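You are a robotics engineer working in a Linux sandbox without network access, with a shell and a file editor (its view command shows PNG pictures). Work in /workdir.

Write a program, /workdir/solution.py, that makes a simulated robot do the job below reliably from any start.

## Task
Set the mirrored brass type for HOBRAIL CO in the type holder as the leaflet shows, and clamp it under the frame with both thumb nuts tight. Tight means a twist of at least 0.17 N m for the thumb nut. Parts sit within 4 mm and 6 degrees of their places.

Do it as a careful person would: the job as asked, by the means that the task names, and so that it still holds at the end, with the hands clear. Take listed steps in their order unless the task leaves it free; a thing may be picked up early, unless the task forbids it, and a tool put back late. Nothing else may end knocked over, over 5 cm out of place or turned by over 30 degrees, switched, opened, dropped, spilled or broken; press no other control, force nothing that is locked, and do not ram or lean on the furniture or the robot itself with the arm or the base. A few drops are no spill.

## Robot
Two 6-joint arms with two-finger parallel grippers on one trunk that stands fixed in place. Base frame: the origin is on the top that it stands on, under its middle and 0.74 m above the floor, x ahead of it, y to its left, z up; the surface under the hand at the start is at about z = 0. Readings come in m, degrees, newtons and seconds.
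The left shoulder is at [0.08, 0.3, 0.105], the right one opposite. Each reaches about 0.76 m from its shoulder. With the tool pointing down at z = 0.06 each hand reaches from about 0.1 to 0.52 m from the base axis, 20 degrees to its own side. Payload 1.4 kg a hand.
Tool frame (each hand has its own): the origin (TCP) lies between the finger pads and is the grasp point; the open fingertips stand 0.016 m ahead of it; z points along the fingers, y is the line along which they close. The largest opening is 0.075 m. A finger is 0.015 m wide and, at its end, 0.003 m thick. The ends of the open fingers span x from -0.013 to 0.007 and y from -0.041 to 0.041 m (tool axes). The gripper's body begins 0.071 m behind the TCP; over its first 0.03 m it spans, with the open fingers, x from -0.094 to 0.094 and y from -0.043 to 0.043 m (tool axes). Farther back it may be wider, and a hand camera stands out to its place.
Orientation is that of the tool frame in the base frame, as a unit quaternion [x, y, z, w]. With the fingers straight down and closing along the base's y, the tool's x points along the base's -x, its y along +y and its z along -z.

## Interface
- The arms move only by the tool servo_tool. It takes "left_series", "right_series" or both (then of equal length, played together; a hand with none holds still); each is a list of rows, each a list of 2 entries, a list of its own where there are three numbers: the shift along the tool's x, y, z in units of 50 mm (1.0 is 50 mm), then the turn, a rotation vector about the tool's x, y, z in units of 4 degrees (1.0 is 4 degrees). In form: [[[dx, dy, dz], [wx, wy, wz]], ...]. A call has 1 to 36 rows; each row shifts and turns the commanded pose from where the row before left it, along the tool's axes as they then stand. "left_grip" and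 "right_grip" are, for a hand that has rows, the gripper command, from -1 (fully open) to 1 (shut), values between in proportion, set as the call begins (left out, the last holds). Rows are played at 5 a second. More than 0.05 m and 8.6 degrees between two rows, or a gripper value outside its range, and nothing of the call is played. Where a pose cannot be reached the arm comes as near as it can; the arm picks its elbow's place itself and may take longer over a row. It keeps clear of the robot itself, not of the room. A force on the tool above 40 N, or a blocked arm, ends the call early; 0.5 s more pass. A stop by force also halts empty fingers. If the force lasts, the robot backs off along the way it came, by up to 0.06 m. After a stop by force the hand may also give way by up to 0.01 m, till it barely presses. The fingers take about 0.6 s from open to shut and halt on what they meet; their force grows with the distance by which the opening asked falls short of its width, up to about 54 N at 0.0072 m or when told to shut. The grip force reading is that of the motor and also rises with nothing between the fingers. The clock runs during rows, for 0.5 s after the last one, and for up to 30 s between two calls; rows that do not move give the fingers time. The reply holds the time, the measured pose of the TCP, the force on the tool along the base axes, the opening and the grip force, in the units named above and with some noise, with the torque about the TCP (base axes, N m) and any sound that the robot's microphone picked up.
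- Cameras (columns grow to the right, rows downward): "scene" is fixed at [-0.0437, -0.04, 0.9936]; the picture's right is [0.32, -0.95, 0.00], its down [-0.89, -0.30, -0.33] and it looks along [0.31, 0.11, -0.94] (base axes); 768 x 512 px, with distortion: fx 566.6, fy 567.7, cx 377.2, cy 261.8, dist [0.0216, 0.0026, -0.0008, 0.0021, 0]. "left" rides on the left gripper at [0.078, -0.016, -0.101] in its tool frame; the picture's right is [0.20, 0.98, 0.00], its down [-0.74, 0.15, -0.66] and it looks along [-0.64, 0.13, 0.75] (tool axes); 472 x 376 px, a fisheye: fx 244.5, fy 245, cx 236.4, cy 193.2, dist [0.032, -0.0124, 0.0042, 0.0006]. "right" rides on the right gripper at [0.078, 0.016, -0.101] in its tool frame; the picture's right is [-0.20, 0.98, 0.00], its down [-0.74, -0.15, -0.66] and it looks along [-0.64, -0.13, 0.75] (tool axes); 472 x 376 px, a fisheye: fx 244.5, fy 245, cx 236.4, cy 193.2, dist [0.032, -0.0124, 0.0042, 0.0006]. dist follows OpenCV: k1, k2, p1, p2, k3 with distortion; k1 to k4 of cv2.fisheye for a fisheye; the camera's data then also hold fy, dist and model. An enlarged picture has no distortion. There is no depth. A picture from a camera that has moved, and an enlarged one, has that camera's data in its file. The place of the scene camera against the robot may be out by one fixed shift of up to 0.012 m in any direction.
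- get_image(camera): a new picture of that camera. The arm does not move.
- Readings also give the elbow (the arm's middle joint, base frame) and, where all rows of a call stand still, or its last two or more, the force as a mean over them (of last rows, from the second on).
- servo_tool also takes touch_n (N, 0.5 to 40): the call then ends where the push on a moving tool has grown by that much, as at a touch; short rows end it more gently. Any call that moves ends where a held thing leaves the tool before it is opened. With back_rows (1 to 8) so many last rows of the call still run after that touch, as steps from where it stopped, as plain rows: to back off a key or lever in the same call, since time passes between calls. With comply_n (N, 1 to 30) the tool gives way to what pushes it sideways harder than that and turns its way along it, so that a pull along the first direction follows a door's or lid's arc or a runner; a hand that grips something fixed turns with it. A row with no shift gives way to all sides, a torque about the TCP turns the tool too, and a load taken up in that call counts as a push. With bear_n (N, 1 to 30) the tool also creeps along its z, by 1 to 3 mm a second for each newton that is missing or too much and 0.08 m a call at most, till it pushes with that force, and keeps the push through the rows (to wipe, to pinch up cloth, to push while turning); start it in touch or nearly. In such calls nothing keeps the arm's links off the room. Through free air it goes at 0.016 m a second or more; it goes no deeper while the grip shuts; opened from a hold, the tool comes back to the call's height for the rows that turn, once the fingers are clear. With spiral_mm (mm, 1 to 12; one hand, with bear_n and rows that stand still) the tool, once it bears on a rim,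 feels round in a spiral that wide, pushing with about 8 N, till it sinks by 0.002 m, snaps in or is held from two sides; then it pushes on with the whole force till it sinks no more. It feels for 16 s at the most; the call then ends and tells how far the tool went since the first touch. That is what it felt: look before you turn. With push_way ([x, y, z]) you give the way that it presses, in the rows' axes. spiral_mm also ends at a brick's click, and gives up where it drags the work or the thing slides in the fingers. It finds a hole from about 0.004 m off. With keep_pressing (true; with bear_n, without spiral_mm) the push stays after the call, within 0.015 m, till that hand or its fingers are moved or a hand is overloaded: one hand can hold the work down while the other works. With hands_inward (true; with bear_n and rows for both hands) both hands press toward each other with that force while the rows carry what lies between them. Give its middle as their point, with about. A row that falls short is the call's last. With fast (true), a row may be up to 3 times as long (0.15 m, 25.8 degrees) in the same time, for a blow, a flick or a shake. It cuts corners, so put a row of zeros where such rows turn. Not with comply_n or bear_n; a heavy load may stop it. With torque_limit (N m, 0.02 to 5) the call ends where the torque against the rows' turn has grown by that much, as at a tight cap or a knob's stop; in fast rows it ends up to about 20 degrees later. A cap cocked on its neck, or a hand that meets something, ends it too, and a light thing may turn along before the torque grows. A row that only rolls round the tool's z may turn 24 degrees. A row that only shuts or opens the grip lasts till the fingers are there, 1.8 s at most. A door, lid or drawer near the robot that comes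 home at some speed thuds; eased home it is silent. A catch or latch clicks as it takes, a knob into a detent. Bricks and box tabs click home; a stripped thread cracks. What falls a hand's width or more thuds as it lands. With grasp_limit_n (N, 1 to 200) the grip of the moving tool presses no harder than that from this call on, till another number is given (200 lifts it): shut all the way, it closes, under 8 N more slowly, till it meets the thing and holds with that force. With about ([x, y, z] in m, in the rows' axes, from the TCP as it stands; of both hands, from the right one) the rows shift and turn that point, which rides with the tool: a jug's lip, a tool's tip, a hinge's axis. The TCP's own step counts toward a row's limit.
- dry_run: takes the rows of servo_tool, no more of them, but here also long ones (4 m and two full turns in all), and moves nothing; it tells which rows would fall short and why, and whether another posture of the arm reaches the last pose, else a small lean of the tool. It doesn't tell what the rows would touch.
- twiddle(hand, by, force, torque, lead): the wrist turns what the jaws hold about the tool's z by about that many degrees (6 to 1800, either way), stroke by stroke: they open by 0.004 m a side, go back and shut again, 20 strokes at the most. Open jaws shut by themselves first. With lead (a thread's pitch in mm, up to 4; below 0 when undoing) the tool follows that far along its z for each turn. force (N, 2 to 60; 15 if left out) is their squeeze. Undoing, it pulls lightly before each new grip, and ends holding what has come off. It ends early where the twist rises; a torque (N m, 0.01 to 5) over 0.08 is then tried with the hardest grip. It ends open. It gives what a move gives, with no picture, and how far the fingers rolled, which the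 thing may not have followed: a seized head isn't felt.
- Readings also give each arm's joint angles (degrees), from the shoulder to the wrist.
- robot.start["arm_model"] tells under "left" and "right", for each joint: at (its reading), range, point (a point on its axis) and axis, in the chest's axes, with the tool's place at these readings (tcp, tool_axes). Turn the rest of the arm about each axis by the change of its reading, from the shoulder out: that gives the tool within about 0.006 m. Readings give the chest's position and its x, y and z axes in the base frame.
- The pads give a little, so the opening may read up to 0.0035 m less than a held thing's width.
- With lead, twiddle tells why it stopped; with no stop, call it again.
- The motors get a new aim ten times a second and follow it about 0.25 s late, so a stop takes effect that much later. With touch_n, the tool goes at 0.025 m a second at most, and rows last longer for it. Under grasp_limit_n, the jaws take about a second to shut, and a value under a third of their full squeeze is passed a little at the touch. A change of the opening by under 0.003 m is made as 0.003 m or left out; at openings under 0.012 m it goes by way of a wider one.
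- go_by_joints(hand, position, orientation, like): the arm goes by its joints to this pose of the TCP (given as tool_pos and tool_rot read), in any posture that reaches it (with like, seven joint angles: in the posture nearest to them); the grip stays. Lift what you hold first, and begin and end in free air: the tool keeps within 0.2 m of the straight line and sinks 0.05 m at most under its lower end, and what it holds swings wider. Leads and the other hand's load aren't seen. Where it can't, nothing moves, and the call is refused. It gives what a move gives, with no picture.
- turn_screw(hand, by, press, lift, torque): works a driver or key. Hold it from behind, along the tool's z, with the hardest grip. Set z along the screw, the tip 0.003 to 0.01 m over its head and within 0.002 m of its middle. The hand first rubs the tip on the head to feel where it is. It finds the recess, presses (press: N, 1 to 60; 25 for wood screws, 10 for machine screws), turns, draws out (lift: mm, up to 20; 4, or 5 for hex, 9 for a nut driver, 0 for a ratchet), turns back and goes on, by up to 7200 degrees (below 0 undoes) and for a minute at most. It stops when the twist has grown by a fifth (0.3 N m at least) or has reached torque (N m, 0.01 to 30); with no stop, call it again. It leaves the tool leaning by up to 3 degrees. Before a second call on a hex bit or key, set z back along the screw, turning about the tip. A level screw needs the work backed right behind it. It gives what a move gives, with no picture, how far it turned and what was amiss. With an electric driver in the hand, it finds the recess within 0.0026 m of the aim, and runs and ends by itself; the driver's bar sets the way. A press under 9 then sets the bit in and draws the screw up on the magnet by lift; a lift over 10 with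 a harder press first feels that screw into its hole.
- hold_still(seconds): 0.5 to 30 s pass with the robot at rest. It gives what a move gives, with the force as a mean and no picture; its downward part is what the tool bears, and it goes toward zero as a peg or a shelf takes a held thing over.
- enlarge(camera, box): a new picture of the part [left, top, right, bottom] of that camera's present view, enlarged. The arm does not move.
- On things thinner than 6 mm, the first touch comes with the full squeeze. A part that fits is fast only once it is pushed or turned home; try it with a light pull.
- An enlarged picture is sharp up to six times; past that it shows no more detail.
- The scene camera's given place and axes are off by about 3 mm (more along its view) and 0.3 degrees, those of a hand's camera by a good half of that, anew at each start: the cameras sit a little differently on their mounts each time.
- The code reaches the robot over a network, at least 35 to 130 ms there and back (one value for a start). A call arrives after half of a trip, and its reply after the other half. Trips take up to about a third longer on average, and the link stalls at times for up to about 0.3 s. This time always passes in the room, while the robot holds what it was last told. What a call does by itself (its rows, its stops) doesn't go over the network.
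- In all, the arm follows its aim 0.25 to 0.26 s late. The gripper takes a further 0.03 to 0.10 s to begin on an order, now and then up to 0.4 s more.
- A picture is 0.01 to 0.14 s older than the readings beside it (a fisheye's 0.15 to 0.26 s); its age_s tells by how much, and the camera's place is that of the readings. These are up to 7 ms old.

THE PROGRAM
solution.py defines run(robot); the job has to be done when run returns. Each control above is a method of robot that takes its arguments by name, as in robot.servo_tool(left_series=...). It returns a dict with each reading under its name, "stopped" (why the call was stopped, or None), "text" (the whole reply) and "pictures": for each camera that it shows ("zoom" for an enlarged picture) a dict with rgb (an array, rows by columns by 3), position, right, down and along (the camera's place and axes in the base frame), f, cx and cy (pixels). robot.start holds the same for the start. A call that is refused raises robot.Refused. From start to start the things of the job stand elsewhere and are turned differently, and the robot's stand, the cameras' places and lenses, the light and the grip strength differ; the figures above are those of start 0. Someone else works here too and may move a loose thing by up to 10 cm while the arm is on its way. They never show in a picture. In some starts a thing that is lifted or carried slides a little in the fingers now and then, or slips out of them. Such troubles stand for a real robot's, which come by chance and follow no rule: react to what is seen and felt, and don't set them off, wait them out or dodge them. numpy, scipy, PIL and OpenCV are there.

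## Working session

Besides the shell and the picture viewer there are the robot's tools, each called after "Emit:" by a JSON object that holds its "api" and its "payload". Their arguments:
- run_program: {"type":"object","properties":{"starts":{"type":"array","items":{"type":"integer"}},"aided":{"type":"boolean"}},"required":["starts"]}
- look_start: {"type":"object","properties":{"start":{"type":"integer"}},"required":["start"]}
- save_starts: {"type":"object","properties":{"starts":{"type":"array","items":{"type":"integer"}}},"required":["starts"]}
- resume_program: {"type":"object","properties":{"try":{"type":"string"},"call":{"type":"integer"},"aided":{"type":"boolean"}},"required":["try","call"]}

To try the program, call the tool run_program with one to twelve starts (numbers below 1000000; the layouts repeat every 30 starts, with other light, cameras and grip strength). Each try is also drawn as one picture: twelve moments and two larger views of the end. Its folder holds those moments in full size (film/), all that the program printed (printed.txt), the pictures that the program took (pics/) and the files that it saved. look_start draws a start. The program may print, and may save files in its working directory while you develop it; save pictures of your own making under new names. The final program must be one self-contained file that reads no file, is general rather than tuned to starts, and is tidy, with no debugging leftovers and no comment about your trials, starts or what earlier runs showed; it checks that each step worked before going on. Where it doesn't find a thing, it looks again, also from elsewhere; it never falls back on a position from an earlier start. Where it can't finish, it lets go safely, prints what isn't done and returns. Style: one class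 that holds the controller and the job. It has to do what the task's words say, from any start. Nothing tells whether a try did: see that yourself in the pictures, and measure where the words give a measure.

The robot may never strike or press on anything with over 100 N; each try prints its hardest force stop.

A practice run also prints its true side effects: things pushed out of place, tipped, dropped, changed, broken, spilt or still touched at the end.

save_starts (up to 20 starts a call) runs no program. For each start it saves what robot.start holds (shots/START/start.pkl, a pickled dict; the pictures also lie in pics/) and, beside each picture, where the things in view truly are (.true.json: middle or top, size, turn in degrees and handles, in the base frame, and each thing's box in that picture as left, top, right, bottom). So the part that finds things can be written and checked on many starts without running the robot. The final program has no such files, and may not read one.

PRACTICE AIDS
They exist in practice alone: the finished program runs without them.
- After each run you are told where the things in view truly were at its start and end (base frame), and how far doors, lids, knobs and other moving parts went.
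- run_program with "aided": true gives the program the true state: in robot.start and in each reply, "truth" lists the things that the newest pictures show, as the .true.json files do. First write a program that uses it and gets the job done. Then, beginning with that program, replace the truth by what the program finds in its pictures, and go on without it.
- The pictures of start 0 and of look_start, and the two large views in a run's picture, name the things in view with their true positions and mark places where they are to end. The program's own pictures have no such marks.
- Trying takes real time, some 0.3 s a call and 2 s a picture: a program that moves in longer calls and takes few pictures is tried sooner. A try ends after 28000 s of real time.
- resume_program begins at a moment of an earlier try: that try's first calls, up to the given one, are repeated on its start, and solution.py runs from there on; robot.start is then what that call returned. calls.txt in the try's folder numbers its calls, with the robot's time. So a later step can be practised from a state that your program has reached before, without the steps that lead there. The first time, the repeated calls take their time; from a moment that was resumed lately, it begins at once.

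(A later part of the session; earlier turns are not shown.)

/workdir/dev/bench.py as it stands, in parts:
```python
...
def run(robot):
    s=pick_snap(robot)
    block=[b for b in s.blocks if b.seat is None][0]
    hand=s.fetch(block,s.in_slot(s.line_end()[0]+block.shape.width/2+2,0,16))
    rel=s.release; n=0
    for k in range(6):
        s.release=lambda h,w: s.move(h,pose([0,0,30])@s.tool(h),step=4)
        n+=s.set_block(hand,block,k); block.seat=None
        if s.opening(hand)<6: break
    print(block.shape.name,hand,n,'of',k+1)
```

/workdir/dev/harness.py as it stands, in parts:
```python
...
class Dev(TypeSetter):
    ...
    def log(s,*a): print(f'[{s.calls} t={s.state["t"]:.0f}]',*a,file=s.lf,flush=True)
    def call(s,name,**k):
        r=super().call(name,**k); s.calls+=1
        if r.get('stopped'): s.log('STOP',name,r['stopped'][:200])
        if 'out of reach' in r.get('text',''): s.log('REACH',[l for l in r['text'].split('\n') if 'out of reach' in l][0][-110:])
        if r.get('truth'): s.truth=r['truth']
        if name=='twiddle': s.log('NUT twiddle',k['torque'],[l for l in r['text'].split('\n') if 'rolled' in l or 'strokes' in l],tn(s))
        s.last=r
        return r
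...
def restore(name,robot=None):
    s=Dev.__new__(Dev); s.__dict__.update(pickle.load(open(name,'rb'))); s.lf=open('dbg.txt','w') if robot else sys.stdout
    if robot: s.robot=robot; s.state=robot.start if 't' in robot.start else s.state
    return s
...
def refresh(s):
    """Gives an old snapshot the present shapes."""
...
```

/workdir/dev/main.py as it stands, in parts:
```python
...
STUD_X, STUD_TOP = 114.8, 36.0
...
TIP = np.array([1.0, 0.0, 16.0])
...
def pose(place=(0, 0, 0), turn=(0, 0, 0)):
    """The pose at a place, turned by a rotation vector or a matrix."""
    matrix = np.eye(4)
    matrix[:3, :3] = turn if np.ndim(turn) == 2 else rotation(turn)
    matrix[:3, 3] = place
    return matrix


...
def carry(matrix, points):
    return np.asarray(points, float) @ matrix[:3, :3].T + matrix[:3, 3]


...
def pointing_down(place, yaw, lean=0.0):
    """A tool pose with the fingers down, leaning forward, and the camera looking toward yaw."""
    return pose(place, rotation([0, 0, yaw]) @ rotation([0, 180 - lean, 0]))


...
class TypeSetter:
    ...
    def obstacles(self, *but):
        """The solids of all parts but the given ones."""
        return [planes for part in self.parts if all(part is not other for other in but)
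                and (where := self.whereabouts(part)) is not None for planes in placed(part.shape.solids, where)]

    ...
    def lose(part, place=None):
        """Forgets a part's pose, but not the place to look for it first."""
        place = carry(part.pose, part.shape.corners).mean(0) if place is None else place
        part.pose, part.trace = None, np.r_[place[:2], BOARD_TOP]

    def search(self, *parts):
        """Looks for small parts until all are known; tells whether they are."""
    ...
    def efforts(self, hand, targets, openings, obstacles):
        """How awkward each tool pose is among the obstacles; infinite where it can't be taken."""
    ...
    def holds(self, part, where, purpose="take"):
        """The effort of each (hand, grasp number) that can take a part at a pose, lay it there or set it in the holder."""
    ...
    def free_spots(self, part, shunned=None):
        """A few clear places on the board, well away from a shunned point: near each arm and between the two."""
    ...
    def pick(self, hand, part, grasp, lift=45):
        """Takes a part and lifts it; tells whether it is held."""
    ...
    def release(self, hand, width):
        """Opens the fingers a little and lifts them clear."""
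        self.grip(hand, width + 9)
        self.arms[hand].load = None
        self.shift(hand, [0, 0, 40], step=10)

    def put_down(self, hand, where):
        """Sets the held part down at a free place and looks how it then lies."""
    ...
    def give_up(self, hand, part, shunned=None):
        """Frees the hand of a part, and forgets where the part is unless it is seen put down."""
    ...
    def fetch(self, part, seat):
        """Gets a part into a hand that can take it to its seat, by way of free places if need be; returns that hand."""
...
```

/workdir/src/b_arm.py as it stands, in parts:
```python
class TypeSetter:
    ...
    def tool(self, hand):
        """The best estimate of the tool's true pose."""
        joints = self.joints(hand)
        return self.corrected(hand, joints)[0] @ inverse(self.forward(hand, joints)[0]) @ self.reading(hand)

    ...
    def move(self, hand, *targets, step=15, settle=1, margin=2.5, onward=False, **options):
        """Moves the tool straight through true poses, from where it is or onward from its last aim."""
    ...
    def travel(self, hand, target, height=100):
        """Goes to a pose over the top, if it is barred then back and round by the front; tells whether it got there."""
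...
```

```bash
cd /workdir; grep -v "inspect\|spot .* scene\| fit .*holder\| at \[\|twist" runs/065_start76/dbg.txt | sed 's/  */ /g; s/array//g' | cut -c1-165 | head -100
```

```text
[659 t=1010] SNAP 064_start76/spot070.pkl
[659 t=1010] PLAN nut [425. 186. 12.] ('left', 1, ([ 0., 0., -1.]), (([238., 2., 12.]), ([0., 0., 1.]))) 10.8s
[662 t=1028] 273 locate left nut sc 0.85 sh 1.00 st 0.6 [-0.5 1.4 0.6 0.1 0.1 1. ] err [6.34 8. ] yaw -68.3 tz 0.02 tilt 0
[664 t=1030] 274 locate left nut sc 0.87 sh 1.00 st 0.8 [-0.8 -0.8 0.2 0.2 0.2 0.4] err [5.53 7.14] yaw -67.9 tz 0.02 tilt 0
[666 t=1032] 275 locate left nut sc 0.82 sh 1.00 st 0.9 [ 0.1 0.2 -0. 0.3 0.2 0.6] err [5.71 7.29] yaw -67.3 tz 0.02 tilt 0
[668 t=1033] 276 locate left nut sc 0.81 sh 1.00 st 1.0 [-0.3 -0.5 0. 0.3 0.3 0.4] err [5.44 6.76] yaw -66.9 tz 0.02 tilt 0
[670 t=1034] 277 locate left nut sc 0.81 sh 1.00 st 1.0 [0.8 0.6 0.2 0.2 0.3 0.6] err [6.3 7.29] yaw -66.3 tz 0.02 tilt 0
[672 t=1035] 278 locate left nut sc 0.82 sh 1.00 st 0.9 [-1.1 -0.4 -0. 0.3 0.2 0.1] err [5.19 6.84] yaw -66.3 tz 0.02 tilt 0
[674 t=1036] 279 locate left nut sc 0.84 sh 1.00 st 0.8 [ 0.1 -0.7 -0.1 0.2 0.2 0.3] err [5.39 6.15] yaw -66.0 tz 0.02 tilt 0
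[678 t=1041] 280 fit left nut sc 0.89 sh 0.80 st 0.5 [-0.1 0.7 0.3 -0.2 -0.1 0. ] err [5.65 6.94] yaw -66.2 tz 0.061 tilt 1
[678 t=1041] 281 fit x1 left nut sc 0.89 sh 0.80 st 0.3 [-0.1 0.8 0.4 -0.1 -0.1 0. ] err [5.63 7.05] yaw -66.2 tz 0.061 tilt 1
[678 t=1041] load True w 22.7 F 27.0 in tool [ 0.35 -0.08 22.65] [-0.06 -0.32 -0. ]
[680 t=1048] 282 fit left nut sc 0.90 sh 0.81 st 0.4 [ 0.2 0.4 0.2 -0.1 0.3 -0. ] err [6.45 2.48] yaw -66.0 tz 0.06 tilt 2
[680 t=1048] 283 fit x1 left nut sc 0.90 sh 0.81 st 0.3 [ 0.2 0.4 0.2 -0.1 0.3 -0. ] err [6.46 2.49] yaw -66.0 tz 0.06 tilt 2
[680 t=1048] load True w 22.7 F 27.4 in tool [-0.04 0.11 22.48] [-0.13 -0. 0. ]
[685 t=1054] spot 71 left [('nut', [238, 1], 1, 1.27)] upright
[685 t=1054] PLAN nut [238. 2. 12.] ('right', 1, ([ 0., 0., -1.]), None) 1.7s
[690 t=1080] 284 locate right nut sc 0.68 sh 1.00 st 3.8 [2.3 0.3 5.1 0. 0. 1.4] err [7.53 2.8 ] yaw -63.4 tz 0.02 tilt 0
[692 t=1082] 285 locate right nut sc 0.80 sh 1.00 st 2.8 [-0.1 0.2 3.8 0. -0.1 -0.5] err [7.38 2.99] yaw -64.0 tz 0.02 tilt 0
[694 t=1083] 286 locate right nut sc 0.77 sh 1.00 st 2.4 [-0.2 0.4 3.3 -0.1 -0.1 -0.4] err [7.13 3.39] yaw -64.4 tz 0.02 tilt 0
[696 t=1084] 287 locate right nut sc 0.75 sh 1.00 st 1.9 [-1.1 0.4 2.5 -0.1 -0.1 -0. ] err [6.04 3.83] yaw -64.4 tz 0.02 tilt 0
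[698 t=1086] 288 locate right nut sc 0.76 sh 1.00 st 2.4 [-0.1 0. 3.3 -0.1 -0.2 -0.5] err [6.02 3.87] yaw -64.9 tz 0.02 tilt 0
[700 t=1087] 289 locate right nut sc 0.77 sh 1.00 st 2.0 [-0.1 0. 2.7 -0.1 -0. 0.1] err [5.84 3.92] yaw -64.8 tz 0.02 tilt 0
[702 t=1088] 290 locate right nut sc 0.76 sh 1.00 st 1.9 [-0.3 0.3 2.5 -0.1 -0. -0.2] err [5.5 4.26] yaw -65.0 tz 0.02 tilt 0
[706 t=1093] 291 fit right nut sc 0.81 sh 0.87 st 2.5 [ 1.8 1.1 -0.4 0.1 0.1 -0. ] err [5.93 2.8 ] yaw -66.1 tz 0.06 tilt 1
[706 t=1093] 292 fit x5 right nut sc 0.81 sh 0.87 st 2.4 [ 2. 1.1 -0.2 0.1 0. -0. ] err [6.06 2.71] yaw -66.1 tz 0.06 tilt 1
[706 t=1093] load True w 22.7 F 28.2 in tool [ 0.71 -1.9 24.81] [ 0.02 -0.1 -14.99]
[708 t=1098] 293 fit right nut sc 0.85 sh 0.85 st 2.2 [ 1.4 2.9 0.3 -0.3 0. -0. ] err [10.55 3.95] yaw -66.7 tz 0.079 tilt 1
[708 t=1098] 294 fit x3 right nut sc 0.85 sh 0.85 st 1.0 [ 1.6 3.1 0. -0.1 -0.1 -0. ] err [10.73 4.15] yaw -66.7 tz 0.079 tilt 1
[708 t=1098] load True w 22.7 F 27.6 in tool [-2.46 -1.52 24.49] [ 0.09 0.17 -14.98]
[729 t=1120] NUT start True [([-115.1, -1.0, 35.5], 156.0, 0)]
[891 t=1414] STOP servo_tool stopped in row 8 (right hand): the torque grew by the amount asked; the commanded pose is now the measured one
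[897 t=1431] NUT twiddle 0.28 ['fingers rolled: 8.0', 'strokes: 2'] [([-114.1, 1.0, 29.5], -12.0, 0)]
[901 t=1447] NUT twiddle 0.28 ['fingers rolled: 0.0', 'strokes: 2'] [([-114.1, 1.0, 29.5], -12.0, 0)]
[903 t=1450] NUT True [([-114.1, 1.0, 29.5], -12.0, 0)]
[903 t=1450] SEARCH ['nut']
[907 t=1460] spot 73 left [('nut', [301, 405], 1, 1.04)] upright
[907 t=1460] SEARCHED True 4s [('nut', (302, 405, 1))]
[907 t=1460] PLAN nut [302. 405. 12.] ('left', 1, ([-0., -0., -1.]), None) 0.8s
[910 t=1467] 362 locate left nut sc 0.82 sh 1.00 st 3.2 [-0.2 -1.1 4.2 0. -0.2 2.4] err [5.33 4.09] yaw 29.3 tz 0.02 tilt 0
[912 t=1469] 363 locate left nut sc 0.85 sh 1.00 st 2.3 [-0.3 -0.1 3.1 -0.1 -0.1 0.7] err [5.04 3.97] yaw 30.0 tz 0.02 tilt 0
[914 t=1471] 364 locate left nut sc 0.80 sh 1.00 st 1.6 [-0.8 0.7 2.1 -0.1 -0.1 0.5] err [4.28 4.67] yaw 30.5 tz 0.02 tilt 0
[916 t=1472] 365 locate left nut sc 0.80 sh 1.00 st 1.6 [ 0.2 -0.4 2.2 0. -0.1 0.3] err [4.54 4.26] yaw 30.8 tz 0.02 tilt 0
[920 t=1477] 366 fit left nut sc 0.95 sh 0.81 st 0.5 [ 0.2 -0.2 0.5 0.7 0.1 -0. ] err [4.45 3.66] yaw 30.9 tz 0.06 tilt 1
[920 t=1477] 367 fit x1 left nut sc 0.95 sh 0.85 st 0.3 [ 0.2 -0.2 0.5 0.6 0.1 0. ] err [4.44 3.62] yaw 30.9 tz 0.06 tilt 1
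[920 t=1477] load True w 23.0 F 26.7 in tool [-0.02 -0.21 22.54] [ 0.01 -0.75 -3.44]
[922 t=1482] 368 fit left nut sc 0.92 sh 0.83 st 0.8 [-0.5 -0.2 0.9 -0.3 0.5 0. ] err [6.31 1.01] yaw 31.4 tz 0.078 tilt 1
[922 t=1482] 369 fit x1 left nut sc 0.92 sh 0.81 st 0.4 [-0.6 -0.3 1.1 -0.4 0.5 0. ] err [6.24 0.92] yaw 31.4 tz 0.078 tilt 1
[922 t=1482] load True w 23.0 F 26.1 in tool [ 0.5 0.01 21.6 ] [ -0.05 -0.23 -30. ]
[941 t=1504] NUT start True [([-114.1, 1.0, 29.5], -12.0, 0), ([115.1, -1.0, 35.5], 79.0, 0)]
[999 t=1674] STOP servo_tool stopped in row 24 (left hand): the torque grew by the amount asked; the commanded pose is now the measured one
[1009 t=1698] NUT twiddle 0.28 ['fingers rolled: 0.0', 'strokes: 2'] [([-114.1, 1.0, 29.5], -12.0, 0), ([115.1, -1.0, 29.5], 20.0, 0)]
[1015 t=1715] NUT twiddle 0.28 ['fingers rolled: 0.0', 'strokes: 2'] [([-114.1, 1.0, 29.5], -12.0, 0), ([115.1, -1.0, 29.5], 18.0, 0)]
[1017 t=1718] NUT True [([-114.1, 1.0, 29.5], -12.0, 0), ([115.1, -1.0, 29.5], 18.0, 0)]
```

```bash
cd /workdir && ls runs/063_start64/snap* | sort -V | head -3; ls dev/*.py | tr '\n' ' '; cat > dev/t_nutside.py <<'E'
import sys,glob; sys.path.insert(0,'/workdir/dev')
from harness import *
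SNAPS=[l.strip() for l in open('/workdir/dev/snaps.txt') if l.strip()]
class Cut(BaseException): pass
def run(robot):
    try: go(robot)
    except Cut: print('CUT')
def go(robot):
    s=refresh(restore('/workdir/runs/'+SNAPS[0],robot)); t0=time.time(); call=s.call
    def limited(self,*a,**k):
        if time.time()-t0>840: raise Cut()
        return call(*a,**k)
    Dev.call=limited
    rng=np.random.default_rng(int(SNAPS[1])); nut=s.nuts[0]; seat=pose([-STUD_X,0,STUD_TOP])
    for k in range(8):
        h=s.fetch(nut,seat); s.log('FETCHED',h,k,time.time()-t0); print(k,h,round(time.time()-t0))
        if h is None: return
        a=s.arms[h]; spots=s.free_spots(nut)
        for _ in range(300):
            p=spots[rng.integers(4)]+np.r_[rng.uniform(-25,25,2),0]
            T=pose([*p[:2],48])@pointing_down([0,0,0],rng.uniform(-180,180),56)@pose(turn=[0,0,180*rng.integers(2)])@pose(-TIP)
            if s.efforts(h,T[None],[40],s.obstacles(nut))[0]<12: break
        else: print('no pose'); return
        s.travel(h,pose([0,0,40])@T); s.move(h,pose([0,0,-10])@T,step=8)
        s.lose(nut,carry(s.tool(h),TIP)); s.release(h,30); s.call('hold_still',seconds=3)
        s.log('DROPPED',p.round(),[(t['centre'],t['tilt']) for t in s.truth if 'nut' in t['name']])
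        s.nuts[1].pose=None
E
printf "063_start64/$(basename $(ls runs/063_start64/snap* | sort -V | head -1))\n1\n" > dev/snaps.txt; sed -i '/s.nuts\[1\].pose=None/d' dev/t_nutside.py; cat dev/snaps.txt; cp dev/t_nutside.py solution.py
```

```text
runs/063_start64/snap106.pkl
runs/063_start64/snap140.pkl
runs/063_start64/snap186.pkl
dev/ba.py dev/ba2.py dev/ba3.py dev/bench.py dev/blk.py dev/boards.py dev/drop.py dev/drop2.py dev/drop3.py dev/ed.py dev/fit1.py dev/fit2.py dev/fit3.py dev/fit4.py dev/fit5.py dev/fit6.py dev/fit7.py dev/fit8.py dev/full.py dev/geo0.py dev/harness.py dev/last_good.py dev/lib0.py dev/main.py dev/one.py dev/sheet.py dev/stud.py dev/t_col.py dev/t_e.py dev/t_faint.py dev/t_k.py dev/t_nut.py dev/t_one.py dev/t_p.py dev/t_p2.py dev/t_perch.py dev/t_pole.py dev/t_r.py dev/t_rest.py dev/t_sp.py dev/t_sp2.py dev/t_spot.py dev/t_stroke.py dev/t_tiles.py dev/t_veil.py dev/t_veil2.py dev/v1.py dev/vis.py dev/wig.py 063_start64/snap106.pkl
1
```

Emit:
{"api": "resume_program", "payload": {"try": "063_start64", "call": 106, "aided": true}}

```text
start 64: the program ran to its end; ended at 573 s after 226 calls; force stops 2, the hardest at 45 N; side effects: none; picture: runs/066_start64/film.png
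truly, at the start (base frame, m): type holder middle [0.276, 0.061, 0.03], turned 73.0 degrees; letter h block middle [0.293, -0.244, 0.024], turned -132.0 degrees; letter o block middle [0.243, 0.342, 0.024], turned 30.0 degrees; letter b block middle [0.34, -0.213, 0.024], turned 6.0 degrees; letter r block middle [0.382, 0.348, 0.024], turned 101.0 degrees; letter a block middle [0.29, 0.28, 0.024], turned -90.0 degrees; letter i block middle [0.475, -0.127, 0.024], turned 5.0 degrees; letter l block middle [0.389, -0.07, 0.024], turned 179.0 degrees; spacer block middle [0.203, 0.316, 0.024], turned 175.0 degrees; letter c block middle [0.252, -0.165, 0.024], turned -170.0 degrees; letter o block middle [0.474, 0.078, 0.024], turned -149.0 degrees; clamp frame middle [0.38, 0.09, 0.024], turned -90.0 degrees; thumb nut middle [0.478, 0.182, 0.02], turned 154.0 degrees; thumb nut middle [0.442, 0.004, 0.02], turned 20.0 degrees; type board middle [0.345, 0.09, 0.01], turned -90.0 degrees; blue t-shirt middle [0.282, -0.519, 0.032], its own corners (two of the hem, then the upper outer ends) [[0.361, -0.515, 0.001], [0.289, -0.523, 0.001], [0.233, -0.421, 0.001], [0.337, -0.596, 0.001]], the middle of its top edge [0.198, -0.497, 0.005], 20% lying open
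truly, at the end (base frame, m): type holder middle [0.276, 0.061, 0.03], turned 73.0 degrees; letter h block middle [0.293, -0.244, 0.024], turned -132.0 degrees; letter o block middle [0.243, 0.342, 0.024], turned 30.0 degrees; letter b block middle [0.34, -0.213, 0.024], turned 6.0 degrees; letter r block middle [0.382, 0.348, 0.024], turned 101.0 degrees; letter a block middle [0.29, 0.28, 0.024], turned -90.0 degrees; letter i block middle [0.475, -0.127, 0.024], turned 5.0 degrees; letter l block middle [0.389, -0.07, 0.024], turned 179.0 degrees; spacer block middle [0.203, 0.316, 0.024], turned 175.0 degrees; letter c block middle [0.252, -0.165, 0.024], turned -170.0 degrees; letter o block middle [0.474, 0.078, 0.024], turned -149.0 degrees; clamp frame middle [0.38, 0.09, 0.024], turned -90.0 degrees; thumb nut middle [0.478, 0.182, 0.02], turned 154.0 degrees; thumb nut middle [0.347, -0.306, 0.02], turned -7.0 degrees; blue t-shirt middle [0.282, -0.519, 0.032], its own corners (two of the hem, then the upper outer ends) [[0.361, -0.515, 0.001], [0.289, -0.523, 0.001], [0.233, -0.421, 0.001], [0.337, -0.596, 0.001]], the middle of its top edge [0.198, -0.497, 0.005], 20% lying open; type board middle [0.345, 0.09, 0.01], turned -90.0 degrees
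0 left 12
1 left 36
2 left 56
3 left 105
4 left 125
5 left 172
6 left 193
7 right 216
```

```bash
cd /workdir; grep -v "inspect\|spot .* scene\| fit \| locate \| at \[\|twist" runs/066_start64/dbg.txt | sed 's/  */ /g; s/array//g' | cut -c1-150 | head -110
```

```text
[106 t=204] PLAN nut [457. 10. 12.] ('left', 1, ([ 0., -0., -1.]), None) 0.9s
[120 t=224] load True w 22.6 F 26.3 in tool [-1.03 -0.57 23.51] [-0.27 -0.19 14.98]
[120 t=224] FETCHED left 0 11.691560745239258
[127 t=251] DROPPED [225. 494. 12.] [([0.478, 0.182, 0.02], 0), ([0.232, 0.497, 0.02], 0)]
[127 t=251] SEARCH ['nut']
[130 t=256] spot 37 left [('nut', [236, 501], 1, 1.11)] upright
[130 t=256] SEARCHED True 3s [('H', (307, -243, 1)), ('O', (489, 83, 1)), ('B', (353, -212, 1)), ('R', (392, 355, 1)), ('A', (300, 285, 1)), ('I', (48
[130 t=256] PLAN nut [236. 501. 12.] ('left', 1, ([ 0., -0., -1.]), None) 0.7s
[141 t=271] load True w 22.6 F 26.0 in tool [ 0.06 -0.55 24.31] [-0.56 -0.5 14.99]
[141 t=271] FETCHED left 1 36.3494713306427
[146 t=284] DROPPED [270. 491. 12.] [([0.478, 0.182, 0.02], 0), ([0.277, 0.488, 0.02], 0)]
[146 t=284] SEARCH ['nut']
[149 t=289] spot 39 left [('nut', [282, 493], 1, 1.1)] upright
[149 t=289] SEARCHED True 3s [('H', (307, -243, 1)), ('O', (489, 83, 1)), ('B', (353, -212, 1)), ('R', (392, 355, 1)), ('A', (300, 285, 1)), ('I', (48
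[149 t=289] PLAN nut [282. 493. 12.] ('left', 1, ([ 0., -0., -1.]), None) 0.7s
[162 t=305] load True w 22.6 F 31.4 in tool [-0.38 -0.28 22.69] [-0.31 -0.7 15. ]
[162 t=305] FETCHED left 2 55.82769298553467
[166 t=316] STOP servo_tool stopped in row 5 (left hand): the force on the tool passed its limit at 43 N (the readings are from after the stop) (hand 
[167 t=320] DROPPED [247. 143. 12.] [([0.478, 0.182, 0.02], 0), ([0.245, 0.142, 0.02], 0)]
[167 t=320] SEARCH ['nut']
[169 t=322] STOP servo_tool stopped in row 3 (left hand): the force on the tool passed its limit at 45 N (the readings are from after the stop) (hand 
[194 t=355] spot 61 left [('nut', [256, 144], 1, 1.11)] upright
[194 t=355] SEARCHED True 33s [('H', (307, -243, 1)), ('O', (489, 83, 1)), ('B', (353, -212, 1)), ('R', (392, 355, 1)), ('A', (300, 285, 1)), ('I', (4
[194 t=355] PLAN nut [256. 144. 12.] ('left', 1, ([ 0., -0., -1.]), None) 1.0s
[207 t=372] load True w 22.6 F 31.1 in tool [-0.42 -0.23 23.12] [-0.02 1.08 14.99]
[207 t=372] FETCHED left 3 104.83766865730286
[212 t=387] DROPPED [247. 168. 12.] [([0.478, 0.182, 0.02], 0), ([0.243, 0.168, 0.02], 0)]
[212 t=387] SEARCH ['nut']
[215 t=392] spot 63 left [('nut', [258, 169], 1, 1.15)] upright
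[215 t=392] SEARCHED True 2s [('H', (307, -243, 1)), ('O', (489, 83, 1)), ('B', (353, -212, 1)), ('R', (392, 355, 1)), ('A', (300, 285, 1)), ('I', (48
[215 t=392] PLAN nut [258. 169. 12.] ('left', 1, ([ 0., -0., -1.]), None) 1.0s
[230 t=411] load True w 23.0 F 31.6 in tool [ 0.1 -0.02 24.8 ] [-0.22 0.77 -3.44]
[230 t=411] FETCHED left 4 125.07811856269836
[232 t=417] REACH ed as far as the arm can: row 4 (row 4: the arm would meet the robot's body; short by 0.007 m and 0.0 degrees)
[235 t=424] DROPPED [233. 490. 12.] [([0.478, 0.182, 0.02], 0), ([0.24, 0.489, 0.02], 0)]
[235 t=424] SEARCH ['nut']
[260 t=450] spot 85 left [('nut', [242, 495], 1, 1.13)] upright
[260 t=450] SEARCHED True 30s [('H', (307, -243, 1)), ('O', (489, 83, 1)), ('B', (353, -212, 1)), ('R', (392, 355, 1)), ('A', (300, 285, 1)), ('I', (4
[260 t=450] PLAN nut [242. 495. 12.] ('left', 1, ([ 0., -0., -1.]), None) 0.8s
[275 t=468] load True w 22.6 F 31.8 in tool [ 0.22 -0.1 21.57] [ -0.68 1.05 -29.99]
[275 t=468] FETCHED left 5 171.8773946762085
[280 t=481] DROPPED [272. 464. 12.] [([0.478, 0.182, 0.02], 0), ([0.277, 0.458, 0.02], 0)]
[280 t=481] SEARCH ['nut']
[283 t=485] spot 87 left [('nut', [283, 467], 1, 1.14)] upright
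[283 t=485] SEARCHED True 3s [('H', (307, -243, 1)), ('O', (489, 83, 1)), ('B', (353, -212, 1)), ('R', (392, 355, 1)), ('A', (300, 285, 1)), ('I', (48
[283 t=485] PLAN nut [283. 467. 12.] ('left', 1, ([ 0., -0., -1.]), None) 0.8s
[304 t=510] load True w 22.6 F 31.3 in tool [ 0.24 -0.43 23.48] [-0.31 -0.65 14.99]
[304 t=510] FETCHED left 6 193.2853844165802
[309 t=526] DROPPED [ 340. -105. 12.] [([0.478, 0.182, 0.02], 0), ([0.338, -0.104, 0.02], 0)]
[309 t=526] SEARCH ['nut']
[314 t=544] spot 89 right [('nut', [351, -104], 1, 1.18)] upright
[314 t=544] SEARCHED True 6s [('H', (307, -243, 1)), ('O', (489, 83, 1)), ('B', (353, -212, 1)), ('R', (392, 355, 1)), ('A', (300, 285, 1)), ('I', (48
[314 t=544] PLAN nut [ 351. -104. 12.] ('right', 1, ([-0., -0., -1.]), None) 1.3s
[327 t=561] load True w 22.6 F 25.5 in tool [-0.94 0.81 23.68] [ 0.4 -0.38 -30. ]
[327 t=561] FETCHED right 7 216.27382564544678
[332 t=573] DROPPED [ 346. -297. 12.] [([0.478, 0.182, 0.02], 0), ([0.347, -0.306, 0.02], 0)]
```

```bash
cd /workdir && python3 - <<'E'
p='/workdir/dev/t_nutside.py'; t=open(p).read()
t=t[:t.index("    for k in range(8):")]+'''    for k in range(6):
        here=s.holds(nut,nut.pose); spots=s.free_spots(nut)
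        for _ in range(300):
            stop=pose(spots[rng.integers(4)]+np.r_[rng.uniform(-25,25,2),0],[0,0,rng.uniform(0,360)])@nut.shape.rests[1]
            lay=s.holds(nut,stop,'lay'); keys=[q for q in lay if q in here and lay[q]+here[q]<12]
            if keys: break
        else: print('no pose'); return
        h,n=keys[0]
        if not s.pick(h,nut,nut.shape.grasps[n]): s.give_up(h,nut); s.search(nut); continue
        s.put_down(h,stop); s.call('hold_still',seconds=3)
        s.log('DROPPED',stop[:3,3].round(),[(t['centre'],t['tilt']) for t in s.truth if 'nut' in t['name']])
        h=s.fetch(nut,seat); s.log('FETCHED',h,k,time.time()-t0); print(k,h,round(time.time()-t0))
        if h is None: return
        s.give_up(h,nut)
        if nut.pose is None: s.search(nut)
'''
open(p,'w').write(t)
E
cp dev/t_nutside.py solution.py
```

```text
(no output)
```

Emit:
{"api": "resume_program", "payload": {"try": "063_start64", "call": 106, "aided": true}}

```text
start 64: the program ran to its end; ended at 1240 s after 624 calls; force stops 0; side effects: none; picture: runs/067_start64/film.png
truly, at the start (base frame, m): type holder middle [0.276, 0.061, 0.03], turned 73.0 degrees; letter h block middle [0.293, -0.244, 0.024], turned -132.0 degrees; letter o block middle [0.243, 0.342, 0.024], turned 30.0 degrees; letter b block middle [0.34, -0.213, 0.024], turned 6.0 degrees; letter r block middle [0.382, 0.348, 0.024], turned 101.0 degrees; letter a block middle [0.29, 0.28, 0.024], turned -90.0 degrees; letter i block middle [0.475, -0.127, 0.024], turned 5.0 degrees; letter l block middle [0.389, -0.07, 0.024], turned 179.0 degrees; spacer block middle [0.203, 0.316, 0.024], turned 175.0 degrees; letter c block middle [0.252, -0.165, 0.024], turned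 -170.0 degrees; letter o block middle [0.474, 0.078, 0.024], turned -149.0 degrees; clamp frame middle [0.38, 0.09, 0.024], turned -90.0 degrees; thumb nut middle [0.478, 0.182, 0.02], turned 154.0 degrees; thumb nut middle [0.442, 0.004, 0.02], turned 20.0 degrees; type board middle [0.345, 0.09, 0.01], turned -90.0 degrees; blue t-shirt middle [0.282, -0.519, 0.032], its own corners (two of the hem, then the upper outer ends) [[0.361, -0.515, 0.001], [0.289, -0.523, 0.001], [0.233, -0.421, 0.001], [0.337, -0.596, 0.001]], the middle of its top edge [0.198, -0.497, 0.005], 20% lying open
truly, at the end (base frame, m): type holder middle [0.276, 0.061, 0.03], turned 73.0 degrees; letter h block middle [0.293, -0.244, 0.024], turned -132.0 degrees; letter o block middle [0.243, 0.342, 0.024], turned 30.0 degrees; letter b block middle [0.34, -0.213, 0.024], turned 6.0 degrees; letter r block middle [0.382, 0.348, 0.024], turned 101.0 degrees; letter a block middle [0.29, 0.28, 0.024], turned -90.0 degrees; letter i block middle [0.475, -0.127, 0.024], turned 5.0 degrees; letter l block middle [0.389, -0.07, 0.024], turned 179.0 degrees; spacer block middle [0.203, 0.316, 0.024], turned 175.0 degrees; letter c block middle [0.252, -0.165, 0.024], turned -170.0 degrees; letter o block middle [0.474, 0.078, 0.024], turned -149.0 degrees; clamp frame middle [0.38, 0.09, 0.024], turned -90.0 degrees; thumb nut middle [0.478, 0.182, 0.02], turned 154.0 degrees; thumb nut middle [0.244, 0.481, 0.02], turned 46.0 degrees; blue t-shirt middle [0.282, -0.519, 0.032], its own corners (two of the hem, then the upper outer ends) [[0.361, -0.515, 0.001], [0.289, -0.523, 0.001], [0.233, -0.421, 0.001], [0.337, -0.596, 0.001]], the middle of its top edge [0.198, -0.497, 0.005], 20%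 lying open; type board middle [0.345, 0.09, 0.01], turned -90.0 degrees
0 left 66
1 left 130
2 left 404
3 right 491
4 left 557
5 left 610
```

```bash
cd /workdir; grep -v "inspect\|spot .* scene\| fit \| locate \| at \[\|twist\|SEARCHED" runs/067_start64/dbg.txt | sed 's/  */ /g; s/array//g' | cut -c1-140 | head -110
```

```text
[125 t=223] load True w 22.6 F 30.9 in tool [ 6.42 -0.28 19.98] 
[127 t=229] load True w 22.6 F 31.6 in tool [ 6.68 -0.39 20.17] 
[132 t=236] spot 38 left [('nut', [250, 160], 0, 1.06)] flat
[133 t=240] DROPPED [246. 161. 24.] [([0.478, 0.182, 0.02], 0), ([0.235, 0.168, 0.024], 90)]
[133 t=240] PLAN nut [250. 160. 24.] ('left', 1, ([-0.79, 0. , -0.61]), (([249., 481., 12.]), ([0., 0., 1.]))) 7.8s
[135 t=254] REACH as far as the arm can: row 20 (row 20: the arm would meet the robot's body; short by 0.002 m and 3.0 degrees)
[136 t=255] REACH ed as far as the arm can: row 2 (row 2: the arm would meet the robot's body; short by 0.003 m and 6.0 degrees)
[154 t=282] load True w 22.2 F 30.5 in tool [-7.64 -0.92 18.28] 
[157 t=292] load True w 22.2 F 30.4 in tool [-8.59 -0.82 19.14] 
[162 t=298] spot 39 left [('nut', [251, 481], 1, 1.33)] upright
[162 t=298] PLAN nut [251. 481. 12.] ('left', 1, ([ 0., -0., -1.]), None) 0.7s
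[175 t=314] load True w 22.6 F 31.6 in tool [ 0.06 -0.13 22.26] [-0.42 -1.07 14.99]
[175 t=314] FETCHED left 0 65.8991026878357
[175 t=314] GIVEUP left nut w 22.6
[177 t=317] load True w 22.6 F 31.5 in tool [ 0.41 -0.55 22.55] [-0.63 -1.09 14.98]
[182 t=323] spot 41 left [('nut', [249, 482], 1, 1.22)] upright
[197 t=340] load True w 22.6 F 30.9 in tool [-6.59 -0.48 19.78] 
[200 t=349] load True w 22.6 F 31.9 in tool [-7.25 -0.12 19.52] 
[205 t=355] spot 44 left [('nut', [333, -80], 0, 1.23)] flat
[206 t=360] DROPPED [334. -86. 24.] [([0.478, 0.182, 0.02], 0), ([0.309, -0.081, 0.024], 90)]
[206 t=360] PLAN nut [333. -80. 24.] ('left', 1, ([-0.79, 0. , -0.61]), (([249., 481., 12.]), ([0., 0., 1.]))) 7.7s
[225 t=382] load True w 22.2 F 31.2 in tool [-9.41 -0.46 19.36] 
[228 t=391] load True w 22.2 F 30.3 in tool [-8.76 -0.83 19.81] 
[233 t=398] spot 45 left [('nut', [249, 482], 1, 1.4)] upright
[233 t=398] PLAN nut [249. 482. 12.] ('left', 1, ([ 0., -0., -1.]), None) 0.8s
[251 t=422] load True w 22.6 F 31.3 in tool [ 0.66 0.17 23.24] [ -0.51 0.91 -29.99]
[251 t=422] FETCHED left 1 130.48998999595642
[251 t=422] GIVEUP left nut w 22.6
[253 t=425] load True w 22.6 F 31.2 in tool [ 0.5 -0.05 23.52] [ -0.9 1.18 -29.99]
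[258 t=431] spot 47 left [('nut', [250, 482], 1, 1.18)] upright
[269 t=446] load True w 22.6 F 31.4 in tool [ 7.8 -0.26 20.9 ] 
[271 t=449] load True w 22.6 F 30.8 in tool [ 8.31 -0.48 20.96] 
[277 t=460] DROPPED [249. 498. 24.] [([0.478, 0.182, 0.02], 0), ([0.256, 0.492, 0.024], 90)]
[277 t=460] SEARCH ['nut']
[457 t=834] spot 232 left [('nut', [255, 496], 0, 1.09)] flat
[457 t=834] PLAN nut [255. 496. 24.] ('left', 1, ([ 0.79, 0. , -0.61]), (([249., 481., 12.]), ([0., 0., 1.]))) 7.3s
[470 t=861] load True w 22.2 F 31.3 in tool [11.32 0.27 18.54] 
[472 t=864] load True w 22.2 F 31.2 in tool [11.2 0.88 17.84] 
[477 t=871] spot 234 left [('nut', [245, 482], 1, 1.06)] upright
[477 t=871] PLAN nut [245. 482. 12.] ('left', 1, ([ 0., -0., -1.]), None) 0.7s
[490 t=885] load True w 22.6 F 26.9 in tool [-1.06 -0.02 21.61] [ -0.21 0.59 -30. ]
[490 t=885] FETCHED left 2 403.80576825141907
[490 t=885] GIVEUP left nut w 22.6
[492 t=889] load True w 22.6 F 26.5 in tool [-0.96 -0.38 21.59] [ -0.32 0.64 -30. ]
[497 t=895] spot 236 left [('nut', [249, 481], 1, 1.21)] upright
[514 t=912] load True w 22.6 F 25.4 in tool [ 6.61 -0.2 21.98] 
[516 t=919] load True w 22.6 F 25.8 in tool [ 7.55 -0.49 22.09] 
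[522 t=929] DROPPED [254. 192. 24.] [([0.478, 0.182, 0.02], 0), ([0.239, 0.181, 0.024], 90)]
[522 t=929] SEARCH ['nut']
[548 t=965] spot 261 left [('nut', [257, 188], 0, 1.04)] flat
[548 t=965] PLAN nut [257. 188. 24.] ('right', 1, ([ 0.69, 0.4 , -0.61]), (([ 353., -299., 12.]), ([0., 0., 1.]))) 7.2s
[569 t=1002] load True w 22.2 F 31.2 in tool [-7.88 -1.16 18.22] 
[572 t=1011] load True w 22.2 F 31.2 in tool [-6.07 1.07 19.13] 
[577 t=1017] spot 262 right [('nut', [353, -299], 1, 1.35)] upright
[577 t=1017] PLAN nut [ 353. -299. 12.] ('right', 1, ([-0., -0., -1.]), None) 0.7s
[594 t=1038] load True w 22.2 F 31.0 in tool [-0.05 -1.73 24.36] [-0.02 0.63 14.99]
[594 t=1038] FETCHED right 3 490.81227827072144
[594 t=1038] GIVEUP right nut w 22.2
[596 t=1040] load True w 22.2 F 31.7 in tool [-0.62 -1.86 24.49] [-0.21 0.2 14.99]
[601 t=1047] spot 264 right [('nut', [353, -299], 1, 1.24)] upright
[616 t=1063] load True w 22.2 F 31.3 in tool [ 7.13 0.21 21.61] 
[618 t=1070] load True w 22.2 F 31.4 in tool [ 9.55 1.48 21.58] 
[623 t=1076] spot 267 right [('nut', [350, -303], 0, 1.12)] flat
[624 t=1081] DROPPED [ 350. -301. 24.] [([0.478, 0.182, 0.02], 0), ([0.334, -0.316, 0.024], 90)]
[624 t=1081] PLAN nut [ 350. -303. 24.] ('right', 1, ([ 0. , 0.79, -0.61]), (([234., 166., 12.]), ([0., 0., 1.]))) 7.2s
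[635 t=1099] load True w 22.2 F 31.2 in tool [10.61 0.81 16.16] 
[638 t=1108] load True w 22.2 F 31.1 in tool [ 9.19 -1.8 14.48] 
[643 t=1115] spot 268 right [('nut', [234, 166], 1, 1.23)] upright
[643 t=1115] PLAN nut [234. 166. 12.] ('left', 1, ([ 0., -0., -1.]), None) 0.9s
[656 t=1141] load True w 22.2 F 30.9 in tool [ 0.71 -0.15 23.3 ] [ 0.02 0.33 -3.44]
[656 t=1141] FETCHED left 4 557.4868936538696
[656 t=1141] GIVEUP left nut w 22.2
[658 t=1145] load True w 22.2 F 31.1 in tool [ 1.11 -0.28 23.82] [ 0.05 0.3 14.99]
[663 t=1152] spot 270 left [('nut', [249, 482], 1, 1.24)] upright
[678 t=1167] load True w 22.2 F 31.2 in tool [ 7.96 -0.18 20.78] 
[680 t=1173] load True w 22.2 F 31.2 in tool [ 7.91 -0.4 20.91] 
[685 t=1179] spot 273 left [('nut', [245, 451], 0, 1.06)] flat
[686 t=1183] DROPPED [244. 449. 24.] [([0.478, 0.182, 0.02], 0), ([0.238, 0.461, 0.024], 90)]
[686 t=1183] PLAN nut [245. 451. 24.] ('left', 1, ([ 0.79, 0. , -0.61]), (([249., 481., 12.]), ([0., 0., 1.]))) 7.2s
[697 t=1202] load True w 22.6 F 26.0 in tool [ 9.4 0.28 17.33] 
[699 t=1206] load True w 22.6 F 26.1 in tool [ 9.47 0.57 16.94] 
[704 t=1213] spot 274 left [('nut', [243, 482], 1, 1.1)] upright
[704 t=1213] PLAN nut [243. 482. 12.] ('left', 1, ([ 0., -0., -1.]), None) 0.7s
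[723 t=1230] load True w 22.6 F 26.1 in tool [ 1.32 0.19 25.06] [ -0.59 1.17 -29.99]
[723 t=1230] FETCHED left 5 610.1968622207642
[723 t=1230] GIVEUP left nut w 22.6
[725 t=1234] load True w 22.6 F 25.4 in tool [ 0.87 -0.27 25.11] [-0.64 1.38 -3.44]
[730 t=1240] spot 276 left [('nut', [250, 482], 1, 1.22)] upright
```

```bash
cd /workdir && ls && wc -l src/*.py && cat dev/build.sh && cat dev/full.py && ls runs | tail -20
```

```text
dev
pics
runs
shots
solution.py
src
start0
   358 src/a_head.py
   208 src/b_arm.py
   281 src/c_vision.py
   377 src/d_find.py
   368 src/e_plan.py
   188 src/f_job.py
   110 src/g_nuts.py
   143 src/h_run.py
  2033 total
#!/bin/bash
cd /workdir; cat src/[a-z]_*.py > dev/main.py
import sys; sys.path.insert(0,'/workdir/dev')
from harness import *
def run(robot):
    s=Dev(robot); t=time.time()
    undone=s.work(); s.withdraw(); s.log('END',undone,f'{time.time()-t:.0f}s'); print(undone)
061_start39
061_start44
061_start45
061_start46
061_start47
061_start48
061_start49
062_start45
063_start104
063_start108
063_start45
063_start46
063_start64
063_start67
063_start75
063_start76
064_start76
065_start76
066_start64
067_start64
```

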